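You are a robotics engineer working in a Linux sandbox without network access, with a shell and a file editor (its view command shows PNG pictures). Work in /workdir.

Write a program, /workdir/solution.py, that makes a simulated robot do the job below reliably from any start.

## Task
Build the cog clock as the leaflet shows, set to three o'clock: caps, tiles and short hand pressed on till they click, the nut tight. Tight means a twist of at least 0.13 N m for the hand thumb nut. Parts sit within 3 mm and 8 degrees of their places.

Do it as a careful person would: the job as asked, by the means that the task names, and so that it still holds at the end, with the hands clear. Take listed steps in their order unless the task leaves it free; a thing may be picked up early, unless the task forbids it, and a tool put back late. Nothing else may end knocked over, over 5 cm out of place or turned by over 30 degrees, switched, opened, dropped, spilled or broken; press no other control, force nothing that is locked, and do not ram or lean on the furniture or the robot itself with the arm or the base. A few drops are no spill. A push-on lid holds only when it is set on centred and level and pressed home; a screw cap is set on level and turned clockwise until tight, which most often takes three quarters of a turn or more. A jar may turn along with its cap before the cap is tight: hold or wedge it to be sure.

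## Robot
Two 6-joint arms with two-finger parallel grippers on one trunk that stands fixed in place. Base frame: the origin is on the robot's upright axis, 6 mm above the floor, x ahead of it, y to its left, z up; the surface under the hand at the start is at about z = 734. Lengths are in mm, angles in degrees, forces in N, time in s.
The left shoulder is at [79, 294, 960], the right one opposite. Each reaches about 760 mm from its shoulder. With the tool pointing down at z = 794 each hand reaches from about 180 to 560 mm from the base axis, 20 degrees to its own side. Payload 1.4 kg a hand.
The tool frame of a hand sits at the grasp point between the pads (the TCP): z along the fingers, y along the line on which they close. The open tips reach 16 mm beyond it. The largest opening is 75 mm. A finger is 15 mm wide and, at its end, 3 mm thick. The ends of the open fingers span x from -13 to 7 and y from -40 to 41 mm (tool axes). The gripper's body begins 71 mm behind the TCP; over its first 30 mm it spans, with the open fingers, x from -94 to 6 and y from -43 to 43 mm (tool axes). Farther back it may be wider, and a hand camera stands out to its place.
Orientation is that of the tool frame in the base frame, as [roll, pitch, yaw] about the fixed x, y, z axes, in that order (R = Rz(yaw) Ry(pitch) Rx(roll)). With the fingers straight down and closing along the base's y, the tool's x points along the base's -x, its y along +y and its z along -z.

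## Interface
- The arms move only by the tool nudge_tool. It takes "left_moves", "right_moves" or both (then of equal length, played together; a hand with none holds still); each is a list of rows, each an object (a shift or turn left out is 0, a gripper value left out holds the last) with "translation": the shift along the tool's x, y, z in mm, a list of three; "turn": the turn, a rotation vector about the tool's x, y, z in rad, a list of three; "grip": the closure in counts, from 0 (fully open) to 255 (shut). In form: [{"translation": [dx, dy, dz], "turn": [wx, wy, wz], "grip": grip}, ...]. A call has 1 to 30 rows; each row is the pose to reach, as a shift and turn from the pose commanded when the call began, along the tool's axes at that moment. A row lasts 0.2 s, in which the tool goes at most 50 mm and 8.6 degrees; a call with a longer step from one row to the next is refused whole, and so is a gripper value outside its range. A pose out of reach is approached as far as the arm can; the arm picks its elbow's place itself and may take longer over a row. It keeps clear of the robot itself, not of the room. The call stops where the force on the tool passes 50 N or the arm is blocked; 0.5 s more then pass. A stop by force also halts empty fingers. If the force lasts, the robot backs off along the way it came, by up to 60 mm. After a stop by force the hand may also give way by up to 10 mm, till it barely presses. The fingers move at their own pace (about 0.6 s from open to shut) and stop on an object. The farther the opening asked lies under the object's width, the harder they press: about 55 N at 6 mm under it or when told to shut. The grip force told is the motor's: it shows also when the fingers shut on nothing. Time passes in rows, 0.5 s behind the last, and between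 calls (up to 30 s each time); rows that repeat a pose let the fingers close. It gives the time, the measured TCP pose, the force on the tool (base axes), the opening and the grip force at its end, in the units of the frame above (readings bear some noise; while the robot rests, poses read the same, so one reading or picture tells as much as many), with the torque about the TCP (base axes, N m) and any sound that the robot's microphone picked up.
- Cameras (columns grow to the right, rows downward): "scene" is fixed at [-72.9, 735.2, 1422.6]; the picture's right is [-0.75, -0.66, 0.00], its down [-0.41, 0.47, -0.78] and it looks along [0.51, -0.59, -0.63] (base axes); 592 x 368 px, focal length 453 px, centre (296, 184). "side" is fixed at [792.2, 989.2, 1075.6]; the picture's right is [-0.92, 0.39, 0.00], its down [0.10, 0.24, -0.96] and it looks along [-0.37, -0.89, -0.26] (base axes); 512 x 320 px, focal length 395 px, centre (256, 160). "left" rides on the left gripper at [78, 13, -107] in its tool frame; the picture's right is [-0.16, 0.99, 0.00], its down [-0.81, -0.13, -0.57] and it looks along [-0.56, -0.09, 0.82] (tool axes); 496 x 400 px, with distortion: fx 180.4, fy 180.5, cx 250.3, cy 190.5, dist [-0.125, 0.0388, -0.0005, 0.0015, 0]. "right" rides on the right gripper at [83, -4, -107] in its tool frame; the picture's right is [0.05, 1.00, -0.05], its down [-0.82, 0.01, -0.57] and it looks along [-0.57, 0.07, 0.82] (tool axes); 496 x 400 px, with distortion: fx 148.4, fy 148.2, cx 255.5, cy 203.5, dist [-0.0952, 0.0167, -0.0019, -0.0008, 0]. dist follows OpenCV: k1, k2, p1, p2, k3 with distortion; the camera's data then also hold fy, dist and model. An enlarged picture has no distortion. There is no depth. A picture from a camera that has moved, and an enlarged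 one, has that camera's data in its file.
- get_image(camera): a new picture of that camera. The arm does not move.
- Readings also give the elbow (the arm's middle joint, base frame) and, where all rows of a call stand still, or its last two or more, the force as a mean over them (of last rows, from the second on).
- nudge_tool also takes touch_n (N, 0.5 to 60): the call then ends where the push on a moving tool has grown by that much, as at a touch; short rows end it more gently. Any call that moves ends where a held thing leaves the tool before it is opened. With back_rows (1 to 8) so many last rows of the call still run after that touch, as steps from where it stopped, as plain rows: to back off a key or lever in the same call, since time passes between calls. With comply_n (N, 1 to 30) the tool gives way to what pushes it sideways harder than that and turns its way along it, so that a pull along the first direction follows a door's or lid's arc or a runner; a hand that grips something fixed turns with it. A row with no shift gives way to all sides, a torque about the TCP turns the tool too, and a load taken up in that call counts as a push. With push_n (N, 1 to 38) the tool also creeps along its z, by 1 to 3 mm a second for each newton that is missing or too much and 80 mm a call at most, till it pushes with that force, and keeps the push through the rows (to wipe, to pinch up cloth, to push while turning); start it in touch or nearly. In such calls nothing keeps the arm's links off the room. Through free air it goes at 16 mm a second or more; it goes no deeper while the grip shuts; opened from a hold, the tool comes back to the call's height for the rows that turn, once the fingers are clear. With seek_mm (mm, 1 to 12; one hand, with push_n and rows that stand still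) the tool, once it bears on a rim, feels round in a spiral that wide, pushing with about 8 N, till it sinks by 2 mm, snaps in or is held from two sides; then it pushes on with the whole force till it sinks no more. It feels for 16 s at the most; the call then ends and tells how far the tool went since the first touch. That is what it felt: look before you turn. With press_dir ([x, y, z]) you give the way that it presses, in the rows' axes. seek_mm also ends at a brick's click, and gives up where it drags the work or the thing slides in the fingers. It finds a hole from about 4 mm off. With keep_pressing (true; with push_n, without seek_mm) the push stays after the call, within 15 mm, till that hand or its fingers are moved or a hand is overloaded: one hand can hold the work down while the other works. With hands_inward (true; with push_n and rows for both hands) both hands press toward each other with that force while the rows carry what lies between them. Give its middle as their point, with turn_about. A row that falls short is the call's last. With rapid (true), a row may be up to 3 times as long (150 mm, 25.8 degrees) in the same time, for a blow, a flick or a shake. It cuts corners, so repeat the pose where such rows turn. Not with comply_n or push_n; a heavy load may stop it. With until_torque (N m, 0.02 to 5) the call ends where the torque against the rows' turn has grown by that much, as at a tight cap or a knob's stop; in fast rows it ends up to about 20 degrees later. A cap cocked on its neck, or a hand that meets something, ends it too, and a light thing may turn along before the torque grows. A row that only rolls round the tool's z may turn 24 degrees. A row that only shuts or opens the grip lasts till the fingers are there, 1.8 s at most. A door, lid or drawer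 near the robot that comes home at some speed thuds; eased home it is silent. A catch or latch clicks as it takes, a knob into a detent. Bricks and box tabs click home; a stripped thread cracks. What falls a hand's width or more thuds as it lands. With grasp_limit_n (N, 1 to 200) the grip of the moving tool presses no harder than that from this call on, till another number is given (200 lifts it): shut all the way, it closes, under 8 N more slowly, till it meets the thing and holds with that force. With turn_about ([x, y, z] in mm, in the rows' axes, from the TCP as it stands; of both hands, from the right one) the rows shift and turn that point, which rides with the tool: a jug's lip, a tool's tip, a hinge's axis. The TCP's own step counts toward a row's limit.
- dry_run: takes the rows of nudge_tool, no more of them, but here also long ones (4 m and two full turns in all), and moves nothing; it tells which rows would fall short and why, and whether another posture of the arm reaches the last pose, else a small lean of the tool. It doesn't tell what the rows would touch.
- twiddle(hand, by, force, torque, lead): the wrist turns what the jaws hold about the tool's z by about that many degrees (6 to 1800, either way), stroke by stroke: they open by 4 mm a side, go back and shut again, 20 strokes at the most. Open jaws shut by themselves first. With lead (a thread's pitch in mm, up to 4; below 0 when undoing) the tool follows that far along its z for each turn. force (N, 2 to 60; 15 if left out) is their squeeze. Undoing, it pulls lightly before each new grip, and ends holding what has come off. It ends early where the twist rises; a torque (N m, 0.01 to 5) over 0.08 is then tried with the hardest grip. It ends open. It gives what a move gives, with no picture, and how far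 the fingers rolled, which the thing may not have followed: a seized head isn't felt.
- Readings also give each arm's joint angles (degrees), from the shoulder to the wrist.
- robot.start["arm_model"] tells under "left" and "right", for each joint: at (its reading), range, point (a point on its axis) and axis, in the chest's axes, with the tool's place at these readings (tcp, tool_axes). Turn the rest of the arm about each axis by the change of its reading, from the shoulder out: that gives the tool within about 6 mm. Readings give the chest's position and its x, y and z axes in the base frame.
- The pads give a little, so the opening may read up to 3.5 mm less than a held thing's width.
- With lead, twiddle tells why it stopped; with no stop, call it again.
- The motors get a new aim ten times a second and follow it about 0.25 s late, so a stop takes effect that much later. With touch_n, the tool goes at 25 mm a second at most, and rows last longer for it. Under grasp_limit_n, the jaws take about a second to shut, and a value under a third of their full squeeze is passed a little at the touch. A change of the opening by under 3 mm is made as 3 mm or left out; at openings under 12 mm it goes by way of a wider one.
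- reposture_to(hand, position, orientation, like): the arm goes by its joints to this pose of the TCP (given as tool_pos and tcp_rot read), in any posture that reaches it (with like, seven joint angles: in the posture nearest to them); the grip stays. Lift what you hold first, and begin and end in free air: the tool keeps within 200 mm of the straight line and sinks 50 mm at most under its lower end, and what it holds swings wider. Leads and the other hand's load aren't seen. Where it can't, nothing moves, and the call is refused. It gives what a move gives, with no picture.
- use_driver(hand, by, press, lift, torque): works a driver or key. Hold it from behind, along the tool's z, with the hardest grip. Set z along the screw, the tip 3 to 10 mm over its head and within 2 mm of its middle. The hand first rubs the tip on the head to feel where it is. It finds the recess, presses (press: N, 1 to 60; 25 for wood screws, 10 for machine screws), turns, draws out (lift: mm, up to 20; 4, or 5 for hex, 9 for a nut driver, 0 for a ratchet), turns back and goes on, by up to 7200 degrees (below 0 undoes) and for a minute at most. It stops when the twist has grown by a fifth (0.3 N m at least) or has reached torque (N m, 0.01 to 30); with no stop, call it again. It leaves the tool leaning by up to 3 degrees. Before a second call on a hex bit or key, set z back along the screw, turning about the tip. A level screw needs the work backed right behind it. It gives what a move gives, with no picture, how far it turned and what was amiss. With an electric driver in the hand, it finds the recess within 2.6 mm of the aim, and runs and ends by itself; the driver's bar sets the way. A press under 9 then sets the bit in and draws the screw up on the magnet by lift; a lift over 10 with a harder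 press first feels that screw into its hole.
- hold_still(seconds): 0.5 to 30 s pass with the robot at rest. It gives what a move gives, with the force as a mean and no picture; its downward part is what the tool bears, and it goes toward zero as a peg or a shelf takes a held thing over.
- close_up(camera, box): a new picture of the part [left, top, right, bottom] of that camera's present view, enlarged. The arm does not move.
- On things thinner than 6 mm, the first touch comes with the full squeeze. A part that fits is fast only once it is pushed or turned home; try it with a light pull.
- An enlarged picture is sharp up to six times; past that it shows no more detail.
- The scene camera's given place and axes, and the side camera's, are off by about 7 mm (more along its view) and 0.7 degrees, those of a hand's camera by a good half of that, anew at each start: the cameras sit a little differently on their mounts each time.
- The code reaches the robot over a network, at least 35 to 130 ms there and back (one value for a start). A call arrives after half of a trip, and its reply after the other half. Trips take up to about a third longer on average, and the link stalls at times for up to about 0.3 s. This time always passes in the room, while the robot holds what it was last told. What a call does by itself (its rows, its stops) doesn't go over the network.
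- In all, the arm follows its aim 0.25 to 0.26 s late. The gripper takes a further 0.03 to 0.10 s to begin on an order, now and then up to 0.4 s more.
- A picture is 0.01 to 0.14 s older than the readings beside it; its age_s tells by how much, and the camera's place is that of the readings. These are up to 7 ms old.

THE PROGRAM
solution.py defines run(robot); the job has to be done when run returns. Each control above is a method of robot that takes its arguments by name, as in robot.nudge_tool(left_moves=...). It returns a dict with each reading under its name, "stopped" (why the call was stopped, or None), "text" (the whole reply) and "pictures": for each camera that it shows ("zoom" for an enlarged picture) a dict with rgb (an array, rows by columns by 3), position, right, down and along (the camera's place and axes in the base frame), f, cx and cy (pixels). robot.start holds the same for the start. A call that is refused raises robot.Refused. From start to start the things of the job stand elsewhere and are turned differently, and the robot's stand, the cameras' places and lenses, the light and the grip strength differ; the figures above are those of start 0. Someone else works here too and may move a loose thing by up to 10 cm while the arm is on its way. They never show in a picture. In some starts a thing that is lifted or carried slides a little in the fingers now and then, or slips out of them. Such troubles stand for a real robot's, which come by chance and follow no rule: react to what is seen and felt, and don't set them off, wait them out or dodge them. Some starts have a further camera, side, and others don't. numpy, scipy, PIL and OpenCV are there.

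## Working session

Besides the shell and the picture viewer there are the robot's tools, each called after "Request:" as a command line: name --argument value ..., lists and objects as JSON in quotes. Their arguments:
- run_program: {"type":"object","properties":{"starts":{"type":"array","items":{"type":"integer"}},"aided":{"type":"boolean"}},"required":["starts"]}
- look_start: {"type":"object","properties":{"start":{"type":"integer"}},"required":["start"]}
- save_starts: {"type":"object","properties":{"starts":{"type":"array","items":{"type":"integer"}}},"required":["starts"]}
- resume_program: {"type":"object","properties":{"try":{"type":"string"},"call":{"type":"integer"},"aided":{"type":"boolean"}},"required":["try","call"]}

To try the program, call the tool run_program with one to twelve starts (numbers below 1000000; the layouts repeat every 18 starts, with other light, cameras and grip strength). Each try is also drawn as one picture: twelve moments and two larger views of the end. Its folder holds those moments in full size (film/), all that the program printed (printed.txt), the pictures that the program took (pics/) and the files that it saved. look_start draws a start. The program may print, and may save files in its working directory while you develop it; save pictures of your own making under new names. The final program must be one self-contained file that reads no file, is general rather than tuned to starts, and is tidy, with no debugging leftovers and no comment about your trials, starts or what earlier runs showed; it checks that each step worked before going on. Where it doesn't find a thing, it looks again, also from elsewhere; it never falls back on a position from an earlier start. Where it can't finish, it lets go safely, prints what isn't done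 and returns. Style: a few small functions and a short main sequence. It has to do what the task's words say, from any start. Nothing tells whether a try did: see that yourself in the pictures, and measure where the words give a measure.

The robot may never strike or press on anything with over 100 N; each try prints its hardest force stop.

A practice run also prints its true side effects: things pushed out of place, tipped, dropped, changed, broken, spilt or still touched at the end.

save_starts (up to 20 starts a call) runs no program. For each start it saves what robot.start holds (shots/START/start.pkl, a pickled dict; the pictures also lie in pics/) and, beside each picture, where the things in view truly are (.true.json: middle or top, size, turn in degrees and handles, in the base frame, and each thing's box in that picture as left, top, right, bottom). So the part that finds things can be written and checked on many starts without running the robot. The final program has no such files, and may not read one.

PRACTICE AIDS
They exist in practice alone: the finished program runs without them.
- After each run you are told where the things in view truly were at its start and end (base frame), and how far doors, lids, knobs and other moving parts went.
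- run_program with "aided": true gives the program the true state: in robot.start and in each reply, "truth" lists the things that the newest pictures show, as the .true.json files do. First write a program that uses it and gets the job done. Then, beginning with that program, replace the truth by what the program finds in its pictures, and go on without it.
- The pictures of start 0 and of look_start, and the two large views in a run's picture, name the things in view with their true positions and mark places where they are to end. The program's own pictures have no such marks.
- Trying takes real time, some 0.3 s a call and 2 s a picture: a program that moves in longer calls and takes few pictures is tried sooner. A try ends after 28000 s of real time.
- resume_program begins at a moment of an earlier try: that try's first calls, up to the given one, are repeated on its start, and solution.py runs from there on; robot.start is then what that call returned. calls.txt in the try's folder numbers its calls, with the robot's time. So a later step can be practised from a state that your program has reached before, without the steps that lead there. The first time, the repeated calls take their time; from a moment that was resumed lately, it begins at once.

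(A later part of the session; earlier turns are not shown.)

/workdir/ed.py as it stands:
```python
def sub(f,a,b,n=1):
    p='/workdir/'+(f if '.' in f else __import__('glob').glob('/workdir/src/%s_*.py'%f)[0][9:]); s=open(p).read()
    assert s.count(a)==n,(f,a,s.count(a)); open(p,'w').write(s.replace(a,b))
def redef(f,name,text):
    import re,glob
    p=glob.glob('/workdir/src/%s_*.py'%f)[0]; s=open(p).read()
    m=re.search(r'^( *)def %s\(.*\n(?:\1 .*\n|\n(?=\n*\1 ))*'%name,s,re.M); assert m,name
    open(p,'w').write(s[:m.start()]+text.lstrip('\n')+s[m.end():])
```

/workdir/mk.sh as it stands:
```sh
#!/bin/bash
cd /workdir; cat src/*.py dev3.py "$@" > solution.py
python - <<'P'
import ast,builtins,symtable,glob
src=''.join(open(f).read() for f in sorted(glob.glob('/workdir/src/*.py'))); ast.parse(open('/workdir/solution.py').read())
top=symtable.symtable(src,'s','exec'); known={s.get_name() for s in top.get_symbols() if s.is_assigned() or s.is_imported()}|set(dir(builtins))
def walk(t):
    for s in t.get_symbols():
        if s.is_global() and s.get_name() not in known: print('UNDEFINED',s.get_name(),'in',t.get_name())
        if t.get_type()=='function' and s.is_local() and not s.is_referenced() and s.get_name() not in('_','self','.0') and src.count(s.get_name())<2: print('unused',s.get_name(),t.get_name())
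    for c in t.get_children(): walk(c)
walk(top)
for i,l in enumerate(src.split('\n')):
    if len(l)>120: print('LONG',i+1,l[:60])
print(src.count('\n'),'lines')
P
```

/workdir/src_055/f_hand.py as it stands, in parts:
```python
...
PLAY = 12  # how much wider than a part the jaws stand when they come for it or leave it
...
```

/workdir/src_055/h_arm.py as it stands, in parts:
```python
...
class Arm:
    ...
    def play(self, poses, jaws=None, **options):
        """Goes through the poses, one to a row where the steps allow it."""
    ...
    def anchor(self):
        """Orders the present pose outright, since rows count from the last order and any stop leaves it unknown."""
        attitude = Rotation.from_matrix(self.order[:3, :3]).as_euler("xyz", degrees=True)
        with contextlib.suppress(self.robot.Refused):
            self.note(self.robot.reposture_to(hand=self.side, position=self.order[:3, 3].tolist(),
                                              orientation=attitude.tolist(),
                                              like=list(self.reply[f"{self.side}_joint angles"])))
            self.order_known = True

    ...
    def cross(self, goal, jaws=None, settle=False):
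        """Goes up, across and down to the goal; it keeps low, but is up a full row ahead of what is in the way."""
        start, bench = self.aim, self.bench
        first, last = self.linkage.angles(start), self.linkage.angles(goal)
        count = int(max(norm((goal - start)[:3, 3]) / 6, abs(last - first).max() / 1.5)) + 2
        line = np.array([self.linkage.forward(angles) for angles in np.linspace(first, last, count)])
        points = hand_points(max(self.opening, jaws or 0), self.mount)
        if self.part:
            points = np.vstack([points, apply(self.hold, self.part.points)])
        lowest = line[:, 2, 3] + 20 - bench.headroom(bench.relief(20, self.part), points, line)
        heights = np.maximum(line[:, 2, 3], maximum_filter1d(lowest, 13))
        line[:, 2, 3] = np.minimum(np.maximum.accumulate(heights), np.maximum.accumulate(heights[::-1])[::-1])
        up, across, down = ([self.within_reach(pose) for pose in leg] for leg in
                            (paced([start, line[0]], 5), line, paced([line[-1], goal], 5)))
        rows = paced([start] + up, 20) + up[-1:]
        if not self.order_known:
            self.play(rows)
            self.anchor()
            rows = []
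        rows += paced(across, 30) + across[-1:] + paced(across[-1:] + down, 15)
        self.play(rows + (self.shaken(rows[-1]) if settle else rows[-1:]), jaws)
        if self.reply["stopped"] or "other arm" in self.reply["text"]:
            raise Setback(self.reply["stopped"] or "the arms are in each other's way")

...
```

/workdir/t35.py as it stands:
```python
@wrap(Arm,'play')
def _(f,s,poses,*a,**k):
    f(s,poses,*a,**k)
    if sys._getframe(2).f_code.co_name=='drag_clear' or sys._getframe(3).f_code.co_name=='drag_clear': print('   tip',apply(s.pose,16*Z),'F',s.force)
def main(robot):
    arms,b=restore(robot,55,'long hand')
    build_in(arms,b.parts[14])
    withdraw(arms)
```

```bash
cd /workdir && d=$(ls -d runs/*_start90 | tail -1); echo $d; cut -c1-200 $d/log.txt; grep -A42 "PART tile XII" runs/055_start95/log.txt | cut -c1-220
```

```text
runs/057_start90
   0 c497 p-1 PART long hand
   0 c497 p-1  plan left lean 45/45 j4 36 STAGED cost 59.7
   0 c497 p-1  DRAG left 7.5 [-3.7 72.4  0. ] (40, array([ 10.9,  75.7,  43.6,  22.4, 102.6,  75.5]))
 806 c498 p-1    ! nudge_tool stopped in row 11 (left hand): the held thing left the tool; the commanded pose is now the measured one
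 806 c498 p-1 Trying again: stopped in row 11 (left hand): the held thing left the tool; the commanded pose is now the measured one.
 806 c498 p-1  plan left lean 45/45 j4 36 STAGED cost 59.7
 806 c498 p-1  DRAG left 7.5 [-3.7 72.4  0. ] (40, array([ 10.9,  75.7,  43.6,  22.4, 102.6,  75.5]))
 813 c502 p-1    tip [742.1 164.8 780.6] F [-5.2  1.4 15.7]
 819 c510 p-1   creep [22.8 -6.  32.9] 8 [24.9 -6.7 32.7] F [ 1.9  0.6 14.5]
 825 c511 p-1    tip [732.1 239.3 780.8] F [ 5.8 -0.8  2. ]
 825 c511 p-1  search long hand [715.6 243.1 739.3]
 829 c514 p1   no [696. 236. 751.] ( long hand 0.08 long hand 0.04 )
 829 c515 p2   no [721. 211. 751.] ( long hand 0.11 nut 0.03 )
 829 c516 p3   no [686. 263. 751.] ( nut 0.07 long hand -0.14 )
 829 c517 p4   no [679. 235. 751.] ( nut 0.10 long hand -0.12 )
 829 c518 p5   no [744. 272. 751.] ( long hand 0.12 long hand 0.09 )
 829 c519 p6   no [720. 191. 751.] ( long hand 0.11 long hand 0.08 )
 829 c520 p7   no [662. 258. 751.] ( nut -0.03 long hand -0.10 )
 829 c521 p8   no [748. 184. 751.] ( nut 0.05 long hand 0.02 )
 829 c522 p9   no [703. 330. 751.] ( long hand 0.13 long hand 0.13 )
 829 c523 p10   no [731. 155. 751.] ( long hand 0.06 long hand 0.05 )
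 829 c524 p11   no [652. 308. 751.] ( long hand 0.17 long hand 0.16 )
 829 c525 p12   no [689. 154. 751.] ( long hand 0.12 long hand 0.09 )
 829 c526 p13   no [605. 233. 779.] ( nut 0.14 long hand -0.11 )
 829 c527 p14   no [608. 206. 779.] ( long hand 0.08 long hand 0.07 )
 829 c528 p15   no [670. 143. 751.] ( long hand 0.03 long hand 0.00 )
 829 c529 p16   no [705. 129. 751.] ( long hand 0.10 long hand 0.07 )
 829 c530 p17   no [628. 159. 779.] ( long hand 0.16 long hand 0.04 )
 829 c531 p18   no [673. 119. 751.] ( long hand 0.01 long hand 0.00 )
 829 c532 p19   no [740. 113. 751.] ( long hand 0.08 long hand 0.07 )
 829 c533 p20   no [583. 191. 779.] ( long hand 0.01 long hand -0.02 )
 829 c534 p21   no [648. 118. 751.] ( nut 0.24 nut 0.16 )
 848 c537 p23   no [623. 175. 779.] ( long hand -0.03 long hand -0.04 )
 848 c538 p24   no [713. 182. 751.] ( long hand 0.16 long hand 0.13 )
 848 c539 p25   no [649. 135. 751.] ( nut 0.28 nut 0.27 )
 848 c540 p26   no [706. 146. 751.] ( long hand 0.09 long hand 0.08 )
 848 c541 p27   no [670. 122. 751.] ( long hand 0.06 nut 0.02 )
 848 c542 p28   no [657. 232. 751.] ( long hand 0.00 long hand 0.00 )
 848 c543 p29   no [593. 183. 779.] ( long hand 0.10 long hand 0.09 )
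 848 c544 p30   no [734. 183. 751.] ( long hand 0.12 long hand 0.10 )
 848 c545 p31   no [697. 240. 751.] ( nut 0.01 long hand -0.07 )
 848 c546 p32   no [600. 223. 779.] ( long hand 0.10 long hand 0.02 )
 848 c547 p33   no [624. 244. 751.] ( nut 0.09 long hand 0.00 )
 848 c548 p34   no [614. 111. 779.] ( long hand 0.13 long hand 0.11 )
 848 c549 p35   no [739. 120. 751.] ( long hand 0.14 long hand 0.13 )
 848 c550 p36   no [706.  94. 751.] ( long hand 0.06 long hand -0.05 )
 848 c551 p37   no [738. 242. 751.] ( nut 0.22 nut 0.22 )
 848 c552 p38   no [658. 271. 751.] ( nut 0.02 long hand -0.07 )
 848 c553 p39   no [688. 272. 751.] ( nut 0.03 long hand -0.07 )
 848 c554 p40   no [573. 138. 779.] ( long hand 0.11 long hand 0.10 )
 848 c555 p41   no [561. 183. 779.] ( long hand 0.08 long hand 0.08 )
 848 c556 p42   no [661.  67. 751.] ( long hand 0.16 long hand 0.10 )
 848 c557 p43   no [744. 281. 751.] ( long hand 0.14 long hand 0.12 )
 848 c558 p44   no [653. 319. 751.] ( long hand 0.13 long hand 0.12 )
 869 c561 p46   no [643. 332. 751.] ( long hand 0.13 long hand 0.11 )
 869 c562 p47   no [624. 391. 751.] ( long hand 0.06 long hand 0.06 )
 869 c563 p48   no [656. 298. 751.] ( long hand 0.13 long hand 0.10 )
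 869 c564 p49   no [592. 272. 751.] ( long hand 0.07 long hand 0.06 )
 869 c565 p50   no [700. 326. 751.] ( long hand 0.13 long hand 0.08 )
 869 c566 p51   no [655. 238. 751.] ( nut 0.01 long hand -0.03 )
 869 c567 p52   no [691. 257. 751.] ( nut 0.05 long hand -0.07 )
 869 c568 p53   no [608. 231. 779.] ( nut 0.11 long hand -0.09 )
 869 c569 p54   no [549. 237. 779.] ( long hand 0.10 long hand 0.09 )
 869 c570 p55   no [681. 226. 751.] ( nut 0.13 long hand -0.01 )
 869 c571 p56   no [662. 211. 751.] ( nut -0.01 long hand -0.18 )
 869 c572 p57   no [745. 267. 751.] ( long hand 0.13 long hand 0.10 )
 869 c573 p58   no [608. 209. 779.] ( long hand 0.02 long hand 0.02 )
 883 c576 p60   no [655.  78. 751.] ( long hand 0.12 long hand 0.11 )
 883 c577 p61   no [612. 111. 779.] ( long hand 0.18 long hand 0.18 )
 883 c578 p62   no [565. -88. 751.] ( long hand 0.03 long hand -0.00 )
 883 c579 p63   no [572. 133. 779.] ( long hand 0.15 long hand 0.08 )
 883 c580 p64   no [716. 120. 751.] ( long hand 0.15 long hand 0.15 )
 883 c581 p65   no [681. 157. 751.] ( long hand 0.12 long hand 0.07 )
 883 c582 p66   no [623. 155. 779.] ( long hand 0.22 nut 0.11 )
 893 c585 p68   no [630. 547. 751.] ( long hand 0.08 long hand 0.08 )
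 893 c586 p69   no [562. 523. 751.] ( long hand 0.04 long hand 0.01 )
 893 c587 p70   no [607. 563. 751.] ( long hand 0.07 long hand 0.06 )
 893 c588 p71   no [590. 561. 751.] ( long hand 0.08 long hand 0.03 )
 893 c589 p72   no [547. 557. 751.] ( long hand 0.04 long hand 0.04 )
 893 c590 p73   no [510. 556. 751.] ( long hand 0.00 long hand -0.01 )
 901 c593 p75   no [496. 334. 751.] ( long hand 0.04 long hand 0.03 )
 901 c594 p76   no [284. 288. 751.] ( long hand 0.10 long hand 0.05 )
 901 c595 p77   no [437. 239. 779.] ( long hand 0.02 long hand 0.02 )
 901 c596 p78   no [275. 226. 751.] ( long hand 0.06 long hand 0.06 )
 908 c599 p80   no [282. 174. 751.] ( long hand 0.12 long hand 0.10 )
 908 c600 p81   no [280. 131. 751.] ( long hand 0.10 long hand 0.09 )
 908 c601 p82   no [433. 221. 779.] ( long hand 0.02 long hand 0.02 )
 919 c607 p84   no [329. -37. 751.] ( long hand 0.05 long hand 0.02 )
 919 c608 p85   no [300. -24. 751.] ( long hand 0.09 long hand 0.08 )
 919 c609 p86   no [507.  35. 751.] ( long hand 0.04 long hand 0.02 )
 919 c610 p87   no [285.  38. 751.] ( long hand 0.13 long hand 0.12 )
 919 c611 p88   no [268.   6. 751.] ( long hand 0.07 long hand 0.07 )
 927 c614 p90   no [ 665. -198.  751.] ( long hand 0.11 long hand 0.11 )
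 927 c615 p91   no [ 596. -217.  751.] ( long hand 0.05 long hand 0.04 )
 927 c616 p92   no [564. -92. 751.] ( long hand 0.03 long hand 0.01 )
 937 c620 p94   no [342. 536. 751.] ( long hand 0.11 long hand 0.08 )
 937 c621 p95   no [415. 553. 751.] ( long hand 0.07 long hand 0.07 )
 937 c622 p96   no [449. 554. 751.] ( long hand 0.07 long hand 0.07 )
 946 c626 p98   no [ 379. -212.  751.] ( long hand 0.14 long hand 0.07 )
 946 c627 p99   no [ 415. -226.  751.] ( long hand 0.06 long hand 0.06 )
 946 c628 p100   no [ 442. -223.  751.] ( long hand 0.05 long hand 0.04 )
 946 c629 p101   no [ 469. -228.  751.] ( long hand 0.09 long hand 0.06 )
 946 c630 p102   no [ 308. -168.  751.] ( long hand 0.12 long hand 0.11 )
 946 c631 p103   no [ 305. -139.  751.] ( long hand 0.08 long hand 0.03 )
 946 c632 p104   no [ 515. -221.  751.] ( long hand 0.02 long hand 0.02 )
 946 c633 p105   no [ 520. -117.  751.] ( long hand 0.02 long hand 0.02 )
 946 c634 p106   no [ 544. -220.  751.] ( long hand 0.06 long hand 0.04 )
 946 c635 p107   no [276. -87. 751.] ( long hand 0.07 long hand 0.06 )
 962 c639 p109   no [738. 258. 751.] ( long hand 0.10 long hand 0.06 )
 962 c640 p110   no [681. 247. 751.] ( nut 0.25 nut 0.23 )
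 962 c641 p111   no [700. 210. 751.] ( nut -0.01 long hand -0.15 )
 962 c642 p112   no [729. 198. 751.] ( long hand 0.08 nut 0.01 )
 962 c643 p113   no [667. 204. 751.] ( long hand 0.09 nut 0.01 )
 962 c644 p114   no [748. 189. 751.] ( nut 0.16 long hand -0.03 )
 962 c645 p115   no [650. 237. 751.] ( nut 0.24 nut 0.24 )
 962 c646 p116   no [704. 316. 751.] ( long hand 0.05 long hand 0.05 )
 962 c647 p117   no [645. 281. 751.] ( long hand 0.09 long hand 0.06 )
 962 c648 p118   no [694. 165. 751.] ( long hand 0.18 long hand 0.11 )
 962 c649 p119   no [638. 217. 751.] ( long hand 0.09 long hand 0.08 )
 962 c650 p120   no [720. 156. 751.] ( long hand 0.09 long hand 0.08 )
 962 c651 p121   no [779. 174. 751.] ( nut 0.03 long hand -0.02 )
 962 c652 p122   no [644. 325. 751.] ( long hand 0.10 long hand 0.10 )
 962 c653 p123   no [757. 140. 751.] ( nut 0.04 long hand -0.01 )
 962 c654 p124   no [615. 191. 779.] ( long hand 0.04 long hand 0.04 )
 962 c655 p125   no [593. 205. 779.] ( long hand 0.02 long hand 0.01 )
 962 c656 p126   no [582. 262. 751.] ( long hand 0.10 long hand 0.03 )
 962 c657 p127   no [644. 128. 751.] ( long hand 0.09 long hand 0.09 )
 962 c658 p128   no [705. 101. 751.] ( long hand 0.14 long hand 0.14 )
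 962 c659 p129   no [734.  97. 751.] ( long hand 0.14 long hand 0.04 )
 981 c662 p131   no [694. 173. 751.] ( long hand 0.13 long hand 0.11 )
 981 c663 p132   no [663. 133. 751.] ( long hand 0.04 long hand -0.02 )
 981 c664 p133   no [613. 193. 779.] ( long hand 0.03 long hand 0.03 )
 981 c665 p134   no [638. 211. 751.] ( long hand 0.01 nut -0.00 )
 981 c666 p135   no [675. 224. 751.] ( long hand 0.11 long hand 0.10 )
 981 c667 p136   no [717. 166. 751.] ( long hand 0.08 nut 0.07 )
 981 c668 p137   no [623. 166. 779.] ( long hand -0.01 long hand -0.03 )
 981 c669 p138   no [719. 218. 751.] ( nut -0.02 long hand -0.10 )
 981 c670 p139   no [686. 114. 751.] ( long hand 0.12 long hand 0.08 )
 981 c671 p140   no [602. 230. 779.] ( nut 0.25 nut 0.23 )
 981 c672 p141   no [591. 208. 779.] ( long hand -0.04 long hand -0.07 )
 981 c673 p142   no [653. 247. 751.] ( nut 0.28 nut 0.25 )
 981 c674 p143   no [698. 248. 751.] ( nut 0.11 long hand -0.09 )
 981 c675 p144   no [640. 102. 751.] ( long hand 0.05 long hand 0.03 )
 981 c676 p145   no [581. 194. 779.] ( long hand -0.00 long hand -0.01 )
 981 c677 p146   no [664.  92. 751.] ( long hand 0.12 long hand -0.03 )
 981 c678 p147   no [680. 264. 751.] ( nut 0.09 long hand -0.06 )
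 981 c679 p148   no [736. 105. 751.] ( long hand 0.10 long hand 0.09 )
 981 c680 p149   no [699.  81. 751.] ( long hand 0.15 long hand 0.13 )
 981 c681 p150   no [724.  87. 751.] ( long hand 0.15 long hand 0.14 )
 981 c682 p151   no [648. 287. 751.] ( long hand 0.11 long hand 0.08 )
 981 c683 p152   no [739. 266. 751.] ( long hand 0.15 long hand 0.14 )
 981 c684 p153   no [572. 142. 779.] ( long hand 0.09 long hand 0.09 )
 981 c685 p154   no [547. 176. 779.] ( long hand 0.10 long hand 0.10 )
 981 c686 p155   no [657.  52. 751.] ( long hand -0.00 long hand -0.00 )
 981 c687 p156   no [550. 238. 779.] ( long hand 0.08 long hand 0.07 )
 981 c688 p157   no [718. 316. 751.] ( long hand 0.16 long hand 0.14 )
1006 c691 p159   no [663. 314. 751.] ( long hand 0.17 long hand 0.15 )
1006 c692 p160   no [596. 283. 751.] ( long hand 0.13 long hand 0.12 )
1006 c693 p161   no [699. 338. 751.] ( long hand 0.16 long hand 0.15 )
1006 c694 p162   no [696. 268. 751.] ( nut 0.02 long hand -0.13 )
1006 c695 p163   no [599. 232. 779.] ( nut 0.04 long hand -0.04 )
1006 c696 p164   no [549. 235. 779.] ( long hand 0.09 long hand 0.09 )
1006 c697 p165   no [743. 319. 751.] ( long hand 0.09 long hand 0.09 )
1006 c698 p166   no [693. 239. 751.] ( nut 0.06 long hand -0.12 )
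1006 c699 p167   no [711. 243. 751.] ( nut 0.05 long hand -0.08 )
1006 c700 p168   no [593. 209. 779.] ( long hand 0.02 long hand 0.01 )
1006 c701 p169   no [608. 205. 779.] ( long hand 0.02 long hand 0.02 )
1006 c702 p170   no [753. 278. 751.] ( long hand 0.12 nut 0.09 )
1019 c705 p172   no [656.  63. 751.] ( long hand 0.10 long hand 0.09 )
1019 c706 p173   no [611. 111. 779.] ( long hand 0.17 long hand 0.17 )
1019 c707 p174   no [696.  88. 751.] ( long hand 0.13 long hand 0.12 )
1019 c708 p175   no [563. -87. 751.] ( long hand -0.12 long hand -0.13 )
1019 c709 p176   no [716.  95. 751.] ( long hand 0.16 long hand 0.14 )
1019 c710 p177   no [678. 120. 751.] ( long hand -0.02 long hand -0.02 )
1019 c711 p178   no [570. 135. 779.] ( long hand 0.11 long hand 0.08 )
1019 c712 p179   no [618. 146. 779.] ( nut 0.04 long hand 0.04 )
1019 c713 p180   no [691. 141. 751.] ( long hand 0.16 long hand 0.15 )
1019 c714 p181   no [617. 161. 779.] ( long hand 0.02 long hand -0.04 )
1019 c715 p182   no [596. 168. 779.] ( long hand 0.02 long hand 0.01 )
1033 c718 p184   no [630. 551. 751.] ( long hand 0.06 long hand 0.05 )
1033 c719 p185   no [560. 526. 751.] ( long hand 0.12 long hand 0.10 )
1033 c720 p186   no [607. 568. 751.] ( long hand 0.11 long hand 0.06 )
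1033 c721 p187   no [544. 565. 751.] ( long hand 0.07 long hand 0.07 )
1040 c724 p189   no [298. 293. 751.] ( long hand 0.05 long hand 0.05 )
1040 c725 p190   no [496. 337. 751.] ( long hand 0.01 long hand 0.01 )
1040 c726 p191   no [271. 326. 751.] ( long hand 0.12 long hand 0.09 )
1040 c727 p192   no [270. 355. 751.] ( long hand 0.09 long hand 0.09 )
1040 c728 p193   no [429. 244. 779.] ( long hand 0.03 long hand 0.03 )
1040 c729 p194   no [260. 262. 751.] ( long hand 0.08 long hand 0.06 )
1048 c732 p196   no [305. 146. 751.] ( long hand 0.10 long hand 0.04 )
1048 c733 p197   no [303. 187. 751.] ( long hand 0.09 long hand 0.08 )
1048 c734 p198   no [321.  77. 751.] ( long hand 0.01 long hand 0.00 )
1048 c735 p199   no [252. 172. 751.] ( long hand 0.08 long hand 0.07 )
1048 c736 p200   no [267. 214. 751.] ( long hand 0.08 long hand 0.07 )
1048 c737 p201   no [266. 242. 751.] ( long hand 0.09 long hand 0.09 )
1048 c738 p202   no [427. 226. 779.] ( long hand 0.03 long hand 0.01 )
1048 c739 p203   no [286.  46. 751.] ( long hand 0.15 long hand 0.14 )
1062 c743 p205   no [348. -80. 751.] ( long hand 0.08 long hand 0.08 )
1062 c744 p206   no [ 360. -102.  751.] ( long hand 0.06 long hand 0.06 )
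1062 c745 p207   no [287. -28. 751.] ( long hand 0.13 long hand 0.13 )
1062 c746 p208   no [256. -12. 751.] ( long hand 0.08 long hand 0.08 )
1062 c747 p209   no [263. -83. 751.] ( long hand 0.05 long hand 0.04 )
1071 c750 p211   no [ 661. -195.  751.] ( long hand 0.09 long hand 0.06 )
1071 c751 p212   no [ 592. -211.  751.] ( long hand 0.09 long hand 0.07 )
1071 c752 p213   no [ 566. -135.  751.] ( long hand 0.03 long hand 0.03 )
1071 c753 p214   no [562. -91. 751.] ( long hand 0.03 long hand 0.03 )
1082 c757 p216   no [342. 539. 751.] ( long hand 0.10 long hand 0.09 )
1082 c758 p217   no [389. 557. 751.] ( long hand 0.09 long hand 0.08 )
1082 c759 p218   no [418. 558. 751.] ( long hand 0.08 long hand 0.07 )
1082 c760 p219   no [449. 557. 751.] ( long hand 0.07 long hand 0.06 )
1082 c761 p220   no [265. 537. 751.] ( long hand 0.06 long hand 0.05 )
1082 c762 p221   no [483. 560. 751.] ( long hand 0.09 long hand 0.08 )
1082 c763 p222   no [277. 399. 751.] ( long hand 0.11 long hand 0.05 )
1082 c764 p223   no [247. 440. 751.] ( long hand 0.09 long hand 0.09 )
< truncated lines 216-395 >
...hand 0.14 )
1314 c1000 p427   no [694. 171. 751.] ( long hand 0.11 long hand 0.09 )
1314 c1001 p428   no [699. 210. 751.] ( long hand 0.06 nut -0.02 )
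1314 c1002 p429   no [639. 209. 751.] ( nut -0.01 long hand -0.02 )
1314 c1003 p430   no [613. 192. 779.] ( long hand -0.00 long hand -0.02 )
1314 c1004 p431   no [675. 223. 751.] ( long hand 0.10 long hand 0.06 )
1314 c1005 p432   no [663. 127. 751.] ( long hand 0.05 long hand -0.03 )
1314 c1006 p433   no [719. 164. 751.] ( long hand 0.12 nut 0.10 )
1314 c1007 p434   no [622. 165. 779.] ( long hand -0.01 long hand -0.07 )
1314 c1008 p435   no [717. 216. 751.] ( long hand 0.10 nut -0.01 )
1314 c1009 p436   no [603. 229. 779.] ( nut 0.25 long hand 0.08 )
1314 c1010 p437   no [687. 112. 751.] ( long hand 0.16 long hand 0.16 )
1314 c1011 p438   no [656. 245. 751.] ( nut 0.26 nut 0.24 )
1314 c1012 p439   no [592. 207. 779.] ( long hand 0.00 long hand -0.04 )
1314 c1013 p440   no [698. 247. 751.] ( nut 0.08 long hand -0.12 )
1314 c1014 p441   no [582. 193. 779.] ( long hand 0.04 long hand 0.02 )
1314 c1015 p442   no [640. 100. 751.] ( long hand 0.04 long hand -0.00 )
1314 c1016 p443   no [679. 264. 751.] ( long hand -0.06 long hand -0.06 )
1314 c1017 p444   no [665.  89. 751.] ( long hand 0.11 nut 0.00 )
1314 c1018 p445   no [738. 105. 751.] ( long hand 0.09 long hand 0.09 )
1314 c1019 p446   no [700.  79. 751.] ( long hand 0.21 long hand 0.14 )
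1314 c1020 p447   no [725.  86. 751.] ( long hand 0.13 long hand 0.10 )
1314 c1021 p448   no [649. 286. 751.] ( long hand 0.07 long hand 0.07 )
1314 c1022 p449   no [740. 264. 751.] ( long hand 0.16 long hand 0.15 )
1314 c1023 p450   no [573. 140. 779.] ( long hand 0.11 long hand 0.10 )
1314 c1024 p451   no [548. 173. 779.] ( long hand 0.11 long hand 0.11 )
1314 c1025 p452   no [658.  51. 751.] ( long hand -0.02 long hand -0.03 )
1314 c1026 p453   no [550. 237. 779.] ( long hand 0.08 long hand 0.07 )
1314 c1027 p454   no [719. 315. 751.] ( long hand 0.14 long hand 0.14 )
1339 c1030 p456   no [664. 315. 751.] ( long hand 0.16 long hand 0.16 )
1339 c1031 p457   no [596. 283. 751.] ( long hand 0.13 long hand 0.12 )
1339 c1032 p458   no [703. 337. 751.] ( long hand 0.15 long hand 0.14 )
1339 c1033 p459   no [697. 268. 751.] ( nut 0.03 long hand -0.13 )
1339 c1034 p460   no [599. 232. 779.] ( nut 0.02 long hand -0.07 )
1339 c1035 p461   no [549. 235. 779.] ( long hand 0.12 long hand 0.12 )
1339 c1036 p462   no [744. 318. 751.] ( long hand 0.10 long hand 0.09 )
1339 c1037 p463   no [671. 223. 751.] ( nut 0.04 long hand -0.11 )
1339 c1038 p464   no [711. 243. 751.] ( nut 0.04 long hand -0.12 )
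1339 c1039 p465   no [593. 209. 779.] ( long hand 0.03 long hand 0.02 )
1339 c1040 p466   no [609. 207. 779.] ( long hand 0.00 long hand 0.00 )
1339 c1041 p467   no [754. 278. 751.] ( long hand 0.12 long hand 0.07 )
1352 c1044 p469   no [655.  62. 751.] ( long hand 0.11 long hand 0.10 )
1352 c1045 p470   no [611. 110. 779.] ( long hand 0.17 long hand 0.12 )
1352 c1046 p471   no [562. -88. 751.] ( long hand -0.12 nut -0.13 )
1352 c1047 p472   no [716.  94. 751.] ( long hand 0.14 long hand 0.09 )
1352 c1048 p473   no [684. 117. 751.] ( long hand 0.07 long hand -0.01 )
1352 c1049 p474   no [570. 135. 779.] ( long hand 0.11 long hand 0.07 )
1352 c1050 p475   no [618. 145. 779.] ( nut 0.04 long hand 0.01 )
1352 c1051 p476   no [692. 139. 751.] ( long hand 0.14 long hand 0.13 )
1352 c1052 p477   no [617. 161. 779.] ( long hand 0.01 long hand -0.02 )
1364 c1055 p479   no [561. 526. 751.] ( long hand 0.11 long hand 0.10 )
1364 c1056 p480   no [632. 552. 751.] ( long hand 0.06 long hand 0.04 )
1364 c1057 p481   no [610. 568. 751.] ( long hand 0.05 long hand 0.04 )
1364 c1058 p482   no [580. 568. 751.] ( long hand 0.07 long hand 0.07 )
1364 c1059 p483   no [544. 564. 751.] ( long hand 0.10 long hand 0.06 )
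1372 c1062 p485   no [297. 294. 751.] ( long hand 0.04 long hand 0.04 )
1372 c1063 p486   no [495. 337. 751.] ( long hand 0.02 long hand 0.02 )
1372 c1064 p487   no [271. 327. 751.] ( long hand 0.11 long hand 0.08 )
1372 c1065 p488   no [429. 245. 779.] ( long hand 0.02 long hand 0.01 )
1372 c1066 p489   no [270. 356. 751.] ( long hand 0.15 long hand 0.10 )
1372 c1067 p490   no [261. 290. 751.] ( long hand 0.08 long hand 0.08 )
1372 c1068 p491   no [260. 263. 751.] ( long hand 0.06 long hand 0.05 )
1380 c1071 p493   no [305. 148. 751.] ( long hand 0.08 long hand 0.04 )
1380 c1072 p494   no [302. 186. 751.] ( long hand 0.09 long hand 0.06 )
1380 c1073 p495   no [316.  80. 751.] ( long hand 0.03 long hand 0.02 )
1380 c1074 p496   no [252. 174. 751.] ( long hand 0.12 long hand 0.12 )
1380 c1075 p497   no [267. 216. 751.] ( long hand 0.10 long hand 0.09 )
1380 c1076 p498   no [256. 119. 751.] ( long hand 0.14 long hand 0.11 )
1380 c1077 p499   no [427. 226. 779.] ( long hand 0.04 long hand 0.02 )
1380 c1078 p500   no [266. 244. 751.] ( long hand 0.10 long hand 0.09 )
1380 c1079 p501   no [287.  45. 751.] ( long hand 0.13 long hand 0.11 )
1396 c1083 p503   no [347. -80. 751.] ( long hand 0.09 long hand 0.05 )
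1396 c1084 p504   no [ 361. -103.  751.] ( long hand 0.07 long hand 0.05 )
1396 c1085 p505   no [287. -29. 751.] ( long hand 0.09 long hand 0.09 )
1396 c1086 p506   no [254. -12. 751.] ( long hand 0.09 long hand 0.08 )
1396 c1087 p507   no [268. -82. 751.] ( long hand 0.07 long hand 0.07 )
1404 c1090 p509   no [ 662. -197.  751.] ( long hand 0.09 long hand 0.04 )
1404 c1091 p510   no [ 594. -211.  751.] ( long hand 0.08 long hand 0.05 )
1404 c1092 p511   no [ 567. -136.  751.] ( long hand 0.02 long hand 0.02 )
1404 c1093 p512   no [562. -91. 751.] ( long hand 0.05 long hand 0.03 )
1404 c1094 p513   no [ 523. -115.  751.] ( long hand 0.04 long hand 0.04 )
1416 c1098 p515   no [342. 538. 751.] ( long hand 0.13 long hand 0.11 )
1416 c1099 p516   no [390. 557. 751.] ( long hand 0.09 long hand 0.08 )
1416 c1100 p517   no [416. 557. 751.] ( long hand 0.08 long hand 0.08 )
1416 c1101 p518   no [450. 557. 751.] ( long hand 0.09 long hand 0.07 )
1416 c1102 p519   no [265. 537. 751.] ( long hand 0.06 long hand 0.05 )
1416 c1103 p520   no [278. 400. 751.] ( long hand 0.08 long hand 0.06 )
1416 c1104 p521   no [499. 561. 751.] ( long hand 0.10 long hand 0.09 )
1416 c1105 p522   no [248. 440. 751.] ( long hand 0.10 long hand 0.10 )
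1428 c1109 p524   no [ 381. -132.  751.] ( long hand 0.08 long hand 0.07 )
1428 c1110 p525   no [ 378. -213.  751.] ( long hand 0.10 long hand 0.09 )
1428 c1111 p526   no [ 413. -229.  751.] ( long hand 0.13 long hand 0.12 )
1428 c1112 p527   no [ 458. -227.  751.] ( long hand 0.12 long hand 0.09 )
1428 c1113 p528   no [ 510. -223.  751.] ( long hand 0.10 long hand 0.09 )
1428 c1114 p529   no [ 275. -179.  751.] ( long hand 0.10 long hand 0.09 )
1428 c1115 p530   no [ 272. -141.  751.] ( long hand 0.07 long hand 0.04 )
1437 c1118 p532   no [ 454. -193.  751.] ( long hand 0.06 nut -0.14 )
1437 c1119 p533   no [ 378. -213.  751.] ( long hand 0.11 nut -0.11 )
1437 c1120 p534   no [ 416. -226.  751.] ( long hand 0.03 nut -0.10 )
1437 c1121 p535   no [ 468. -229.  751.] ( long hand 0.03 nut -0.06 )
1437 c1122 p536   no [ 305. -138.  751.] ( long hand 0.09 nut -0.29 )
1437 c1123 p537   no [ 513. -222.  751.] ( long hand 0.03 nut -0.06 )
1437 c1124 p538   no [ 545. -219.  751.] ( long hand 0.08 nut -0.09 )
1441 c1127 p540   no [ 663. -200.  751.] ( long hand 0.09 nut -0.06 )
1441 c1128 p541   no [ 600. -218.  751.] ( long hand 0.01 nut -0.09 )
1441 c1129 p542   no [564. -94. 751.] ( long hand 0.00 nut -0.13 )
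1441 c1130 p543   id nut [536. -50.] z-3.7 tilt 0 ( nut 0.57 long hand -0.09 )
1451 c1134 p545   no [655.  78. 751.] ( long hand 0.09 nut -0.05 )
1451 c1135 p546   no [565. -88. 751.] ( long hand 0.03 nut -0.11 )
1451 c1136 p547   no [715. 118. 751.] ( long hand 0.13 nut -0.15 )
1451 c1137 p548   no [680. 156. 751.] ( long hand 0.09 nut -0.20 )
1461 c1141 p550   no [329. -37. 751.] ( long hand 0.08 nut -0.13 )
1461 c1142 p551   no [299. -24. 751.] ( long hand 0.13 nut -0.06 )
1469 c1146 p553   no [281. 175. 751.] ( long hand 0.09 nut -0.05 )
1469 c1147 p554   no [290.  13. 751.] ( long hand 0.15 nut -0.16 )
1473 c1150 p556   no [676. 154. 751.] ( long hand -0.07 nut -0.12 )
1473 c1151 p557   no [709. 179. 751.] ( long hand 0.10 nut -0.21 )
1473 c1152 p558   no [702. 141. 751.] ( long hand -0.08 nut -0.19 )
1473 c1153 p559   no [647. 133. 751.] ( nut 0.28 nut 0.28 )
1473 c1154 p560   no [653. 228. 751.] ( nut 0.01 long hand -0.07 )
1473 c1155 p561   no [667. 120. 751.] ( nut 0.01 long hand -0.05 )
1473 c1156 p562   no [728. 181. 751.] ( long hand 0.03 nut 0.01 )
1473 c1157 p563   no [694. 237. 751.] ( long hand 0.17 nut 0.15 )
1473 c1158 p564   no [734. 119. 751.] ( long hand 0.11 nut -0.21 )
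1473 c1159 p565   no [735. 238. 751.] ( nut 0.24 nut 0.23 )
1473 c1160 p566   no [703.  92. 751.] ( long hand 0.14 nut -0.17 )
1473 c1161 p567   no [657. 268. 751.] ( nut 0.01 long hand -0.05 )
1473 c1162 p568   no [685. 268. 751.] ( nut 0.28 nut 0.25 )
1473 c1163 p569   no [658.  67. 751.] ( long hand 0.09 nut -0.17 )
1473 c1164 p570   no [590. 284. 751.] ( long hand 0.03 nut -0.29 )
1473 c1165 p571   no [651. 316. 751.] ( long hand 0.08 nut -0.20 )
1481 c1168 p573   no [644. 332. 751.] ( long hand 0.13 nut -0.02 )
1481 c1169 p574   no [656. 295. 751.] ( long hand 0.13 nut -0.15 )
1481 c1170 p575   no [592. 272. 751.] ( long hand 0.14 nut -0.34 )
1481 c1171 p576   no [699. 327. 751.] ( long hand 0.14 nut -0.07 )
1481 c1172 p577   no [656. 240. 751.] ( long hand -0.01 nut -0.02 )
1481 c1173 p578   no [691. 256. 751.] ( nut 0.04 long hand -0.08 )
1481 c1174 p579   no [681. 226. 751.] ( nut 0.22 nut 0.18 )
1481 c1175 p580   no [663. 213. 751.] ( nut -0.03 long hand -0.19 )
1486 c1178 p582   no [496. 336. 751.] ( long hand 0.03 nut -0.21 )
1486 c1179 p583   no [284. 289. 751.] ( long hand 0.10 nut -0.27 )
1489 c1182 p585   no [343. 535. 751.] ( long hand 0.05 nut -0.14 )
1489 c1183 p586   no [406. 553. 751.] ( long hand 0.04 nut -0.07 )
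1489 c1184 p587   no [450. 553. 751.] ( long hand 0.08 nut -0.07 )
1493 c1187 p589   no [630. 551. 751.] ( long hand 0.07 nut -0.13 )
1493 c1188 p590   no [561. 526. 751.] ( long hand 0.05 nut -0.15 )
1493 c1189 p591   no [607. 567. 751.] ( long hand 0.06 nut -0.08 )
1493 c1190 p592   no [588. 565. 751.] ( long hand 0.03 nut -0.08 )
1493 c1191 p593   no [547. 560. 751.] ( long hand 0.04 nut -0.08 )
1493 c1192 p594   no [510. 558. 751.] ( long hand 0.00 nut -0.17 )
1493 c1192 p594 surveyed [-379. -154.  379.  146.] missing ['long hand']
1493 c1192 p594 )
         ~~~~~~~~~~~~~~~~~~~~~~~^^^^^^^^^^^^^^^^^
  File "solution.py", line 1912, in main
    build_in(arms,b.parts[14])
    ~~~~~~~~^^^^^^^^^^^^^^^^^^
  File "solution.py", line 1790, in g
    def g(*a,**k): return after(f,*a,**k)
                          ~~~~~^^^^^^^^^^
  File "solution.py", line 1822, in _
    def _(f,arms,p): p.done or (snap(p.name),print('PART',p.name)); return f(arms,p)
                                                                           ~^^^^^^^^
  File "solution.py", line 1638, in build_in
    arm, goal, direct = approach(arms, part, 4 + 2 * attempt)
                        ~~~~~~~~^^^^^^^^^^^^^^^^^^^^^^^^^^^^^
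  File "solution.py", line 1389, in approach
    search(arms, part)
    ~~~~~~^^^^^^^^^^^^
  File "solution.py", line 1790, in g
    def g(*a,**k): return after(f,*a,**k)
                          ~~~~~^^^^^^^^^^
  File "solution.py", line 1812, in _
    def _(f,arms,p): print(' search',p.name,p.last_seen); f(arms,p)
                                                          ~^^^^^^^^
  File "solution.py", line 1147, in search
    raise Failure(f"the {part.name} is nowhere to be seen")
<run_path>.Failure: the long hand is nowhere to be seen

1493 c1192 p594 END real 872 s, in calls 543, cpu 334 rss 189 panel moved [-0.  -0.4 -0.2]
 552 c390 p208 PART tile XII
 552 c390 p208  search tile XII None
 557 c393 p210   no [ 265. -366.  767.] ( long hand 0.10 short hand 0.09 )
 557 c394 p211   id tile XII [ 223. -353.] z-14.1 tilt 89 ( tile XII 0.54 tile XII 0.20 )
 557 c394 p211  plan right lean 110/22 j4 132 STAGED cost 6.3
 566 c396 p212   id tile XII [ 213. -355.] z-11.9 tilt 91 ( tile XII 0.34 tile XII 0.23 )
 566 c396 p212  plan right lean 65/26 j4 127 STAGED cost 5.1
 571 c398 p213   no [ 217. -353.  759.] ( short hand 0.30 tile XII 0.30 )
 571 c398 p213  search tile XII [ 217.1 -353.4  758.8]
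 577 c401 p215   id tile XII [ 215. -355.] z-16.1 tilt 83 ( tile XII 0.53 tile XII 0.20 )
 577 c401 p215  plan right lean 60/23 j4 130 STAGED cost 7.1
 584 c403 p216   id tile XII [ 214. -354.] z-14.7 tilt 83 ( tile XII 0.46 tile XII 0.35 )
 595 c412 p216   creep [-1.5  1.7  1.4] 8 [-1.6  0.2  1. ] F [-3.8  2.8  5. ]
 599 c415 p217   held 0.40 0.42 0.38 vis 1.0 open 27.4/14.9 27.0/57.8 [-0.5 -2.4 -0.1  0.1 -2.9 -0.3]
 599 c415 p217   seatcost inf j4 14
 607 c418 p217    ! nudge_tool stopped in row 1 (right hand): the force on the tool passed its limit at 50 N (the readings are from after the stop); the commanded pose is now the measured one
 608 c419 p217  set down tile XII [ 276.1 -121.7  767.1]
 608 c419 p217  plan left lean 20/20 j4 83 direct cost 1.8
 622 c426 p218   id tile XII [ 275. -129.] z+0.7 tilt 179 ( tile XII 0.51 tile XII 0.32 )
 622 c426 p218  plan right lean 155/25 j4 102 STAGED cost 2.9
 634 c429 p219   id tile XII [ 272. -125.] z-1.4 tilt 178 ( tile XII 0.56 tile XII 0.28 )
 637 c432 p219   creep [-0.3 -1.3  1.3] 2 [ 0.1 -0.2 -1. ] F [-4.1 -1.6  1.6]
 641 c435 p220   held 0.41 0.41 0.50 vis 1.0 open 16.6/14.8 15.8/54.7 [-0.  -0.   0.1  0.1  2.1 -0.5]
 641 c435 p220   seatcost inf j4 14
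 649 c439 p220  set down tile XII [ 466.8 -273.1  773.8]
 649 c439 p220  search tile XII [ 466.8 -273.1  773.8]
 653 c442 p222   id tile XII [ 477. -281.] z-1.8 tilt 179 ( tile XII 0.52 tile XII 0.28 )
 653 c442 p222  plan right lean 135/45 j4 125 STAGED cost 4.4
 659 c444 p223   id tile XII [ 478. -279.] z-3.5 tilt 179 ( tile XII 0.40 tile XII 0.40 )
 659 c444 p223  plan right lean 135/45 j4 124 STAGED cost 7.0
 664 c446 p224   id tile XII [ 477. -279.] z-3.7 tilt 179 ( tile XII 0.36 tile XII 0.36 )
 674 c455 p224   creep [-1.9 -1.1  0.3] 8 [4.8 0.7 0.8] F [3.6 0.6 1.9]
 677 c458 p225   held 0.38 0.38 0.39 vis 1.0 open 16.6/15.8 15.8/54.9 [-0.1 -0.1 -0.  -0.2  0.5 -0.3]
 677 c458 p225   seatcost inf j4 14
 687 c462 p225  set down tile XII [ 327.5 -265.7  776.6]
 687 c462 p225  search tile XII [ 327.5 -265.7  776.6]
 691 c465 p227   id tile XII [ 330. -275.] z+0.5 tilt 89 ( tile XII 0.45 tile XII 0.13 )
 691 c465 p227  plan left lean 45/44 j4 50 STAGED cost 3.9
 705 c469 p228   id tile XII [ 337. -270.] z+2.8 tilt 90 ( tile XII 0.39 tile XII 0.24 )
 705 c469 p228  plan right lean 45/45 j4 134 STAGED cost 4.3
 719 c472 p229   id tile XII [ 332. -266.] z-7.6 tilt 59 ( tile XII 0.51 tile XII 0.50 )
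 719 c472 p229  plan right lean 40/19 j4 135 STAGED cost 0.8
 725 c474 p230   id tile XII [ 333. -266.] z-3.2 tilt 90 ( tile XII 0.46 tile XII 0.24 )
```

```bash
cd /workdir && cat > e61.py <<'P'
from ed import *
sub('h','''        if not self.order_known:
            self.play(rows)
            self.anchor()
            rows = []
''','''        if not self.order_known or jaws is not None and abs(jaws - self.jaws) > PLAY / 2:
            self.play(rows)
            self.anchor()
            rows = []
''')
sub('h','''        """Orders the present pose outright, since rows count from the last order and any stop leaves it unknown."""
''','''        """Orders the present pose outright, since rows count from the last order and any stop leaves it unknown."""
        if self.order_known:
            return
''')
sub('h','''"""Goes up, across and down to the goal; it keeps low, but is up a full row ahead of what is in the way."""''','''"""Goes up, sets the jaws, goes across and down; it keeps low, but is up a row ahead of what is in the way."""''')
P
python e61.py; ./mk.sh t35.py
cat > lo.sh <<'P'
#!/bin/bash
# newest log of a start, without failed identifications
d=$(ls -d /workdir/runs/*_start$1 | tail -1); echo $d; grep -v '   no \[' $d/log.txt | cut -c1-170 | head -${2:-50}
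P
chmod +x lo.sh
```

```text
1765 lines
```

Request:
resume_program --try "055_start90" --call 497

```text
start 90: the program ran to its end; ended at 875 s after 44 calls; force stops 0; side effects: none; picture: runs/058_start90/film.png
truly, at the start (base frame, mm): copper cog wheel middle [356.0, 362.0, 751.0], turned 98.0 degrees; silver cog wheel middle [398.0, 511.0, 751.0], turned 24.0 degrees; teal cog wheel middle [601.0, 396.0, 751.0], turned 64.0 degrees; gold cog wheel middle [353.0, 183.0, 751.0], turned -18.0 degrees; red cog wheel middle [336.0, 463.0, 751.0], turned 99.0 degrees; blue cog wheel middle [609.0, 528.0, 751.0], turned -113.0 degrees; long clock hand middle [700.0, 146.0, 738.0], turned -111.0 degrees; arbor cap middle [568.0, -163.0, 751.0], turned 42.0 degrees; arbor cap middle [373.0, -29.0, 751.0], turned -169.0 degrees; arbor cap middle [450.0, -207.0, 751.0], turned -81.0 degrees; number twelve tile middle [516.0, 4.0, 750.0], turned -74.0 degrees; number three tile middle [380.0, -74.0, 750.0], turned 6.0 degrees; number six tile middle [347.0, 65.0, 744.0], turned -94.0 degrees; number nine tile middle [533.0, -199.0, 750.0], turned 155.0 degrees; short clock hand middle [415.0, -123.0, 750.0], turned 162.0 degrees; hand thumb nut middle [531.0, -45.0, 750.0], turned -170.0 degrees
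truly, at the end (base frame, mm): copper cog wheel middle [527.0, 219.0, 780.0], turned 81.0 degrees; silver cog wheel middle [532.0, 133.0, 780.0], turned -21.0 degrees; teal cog wheel middle [456.0, 171.0, 780.0], turned 48.0 degrees; gold cog wheel middle [554.0, 177.0, 793.0], turned -14.0 degrees; red cog wheel middle [478.0, 216.0, 793.0], turned 61.0 degrees; blue cog wheel middle [483.0, 130.0, 793.0], turned -158.0 degrees; long clock hand middle [539.0, 176.0, 821.0], turned 3.0 degrees; arbor cap middle [554.0, 177.0, 805.0], turned 101.0 degrees; arbor cap middle [478.0, 216.0, 805.0], turned -135.0 degrees; arbor cap middle [483.0, 130.0, 805.0], turned -25.0 degrees; number twelve tile middle [602.0, 180.0, 778.0], turned -86.0 degrees; number three tile middle [510.0, 77.0, 778.0], turned -86.0 degrees; number six tile middle [408.0, 168.0, 778.0], turned -87.0 degrees; number nine tile middle [499.0, 271.0, 778.0], turned -87.0 degrees; short clock hand middle [506.0, 152.0, 817.0], turned -86.0 degrees; hand thumb nut middle [531.0, -45.0, 750.0], turned -170.0 degrees
```

```bash
cd /workdir && ./lo.sh 90 45
```

```text
/workdir/runs/058_start90
   0 c497 p-1 PART long hand
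   0 c497 p-1  plan left lean 45/45 j4 36 STAGED cost 59.7
   0 c497 p-1  DRAG left 7.5 [-3.7 72.4  0. ] (40, array([ 10.9,  75.7,  43.6,  22.4, 102.6,  75.5]))
 809 c500 p-1    tip [718.7 171.7 751.3] F [-0.4  0.6  2.7]
 811 c502 p-1   creep [-0.6  0.9  3.6] 2 [1.  0.1 0.4] F [-10.9   1.9   2. ]
 817 c503 p-1    tip [717.7 240.3 763. ] F [ 0.  -1.  -2.4]
 817 c503 p-1  search long hand [715.6 243.1 739.3]
 820 c506 p1   id long hand [720. 233.] z-10.4 tilt 0 ( long hand 0.57 nut 0.02 )
 820 c506 p1  plan left lean 45/45 j4 42 STAGED cost 5.7
 825 c509 p2   id long hand [721. 236.] z-10.3 tilt 1 ( long hand 0.53 long hand 0.53 )
 827 c510 p2   creep [-1.1  0.5  0.1] 0 [-1.1  0.5  0.1] F [-10.4   0.    2.8]
 830 c513 p3   held 0.46 0.46 vis 1.0 open 16.9/9.6 16.7/50.7 [-0.8  0.1 -0.5 -0.8 -0.2 -0.4]
 830 c513 p3   seatcost inf j4 14
 839 c517 p3  set down long hand [476.1 445.8 750.2]
 839 c517 p3  plan left lean 10/10 j4 84 direct cost 0.3
 844 c519 p4   id long hand [478. 446.] z-2.8 tilt 0 ( long hand 0.57 long hand 0.56 )
 847 c521 p4   creep [-1.4  0.4  2.2] 1 [-1.2 -0.2  0.1] F [-6.6 -1.7  2.8]
 850 c524 p5   held 0.37 0.37 0.37 vis 1.0 open 16.7/12.6 16.7/50.6 [-0.3 -0.1 -0.3  0.4  0.4  0.7]
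 850 c524 p5   seatcost 0.2 j4 66
 855 c527 p7   seat 0.40 0.54 [-1.4 -2.4 26.   0.2  0.5 -0.9] F [ 0.8 -0.2  1.8]
 859 c530 p9   seat 0.36 0.53 [-0.7  1.2 10.4  0.4  0.2 -0.3] F [-6.9  1.8 -0.7]
 863 c533 p11   seat 0.37 0.52 [ 1.8  0.1  4.4  0.3 -0.1 -0.2] F [1.6 0.3 1.5]
 867 c536 p13   seat 0.32 0.53 [ 1.4  0.2 -0.9  0.  -0.3 -0.2] F [ 6.1 -1.6  2.2]
 870 c540 p15   confirm 0.38 [0.4 0.2 1.4] tilt 10 yaw -0.2
 875 c541 p15 END real 82 s, in calls 73, cpu 9 rss 153 panel moved [-0.4 -0.3  0. ]
```

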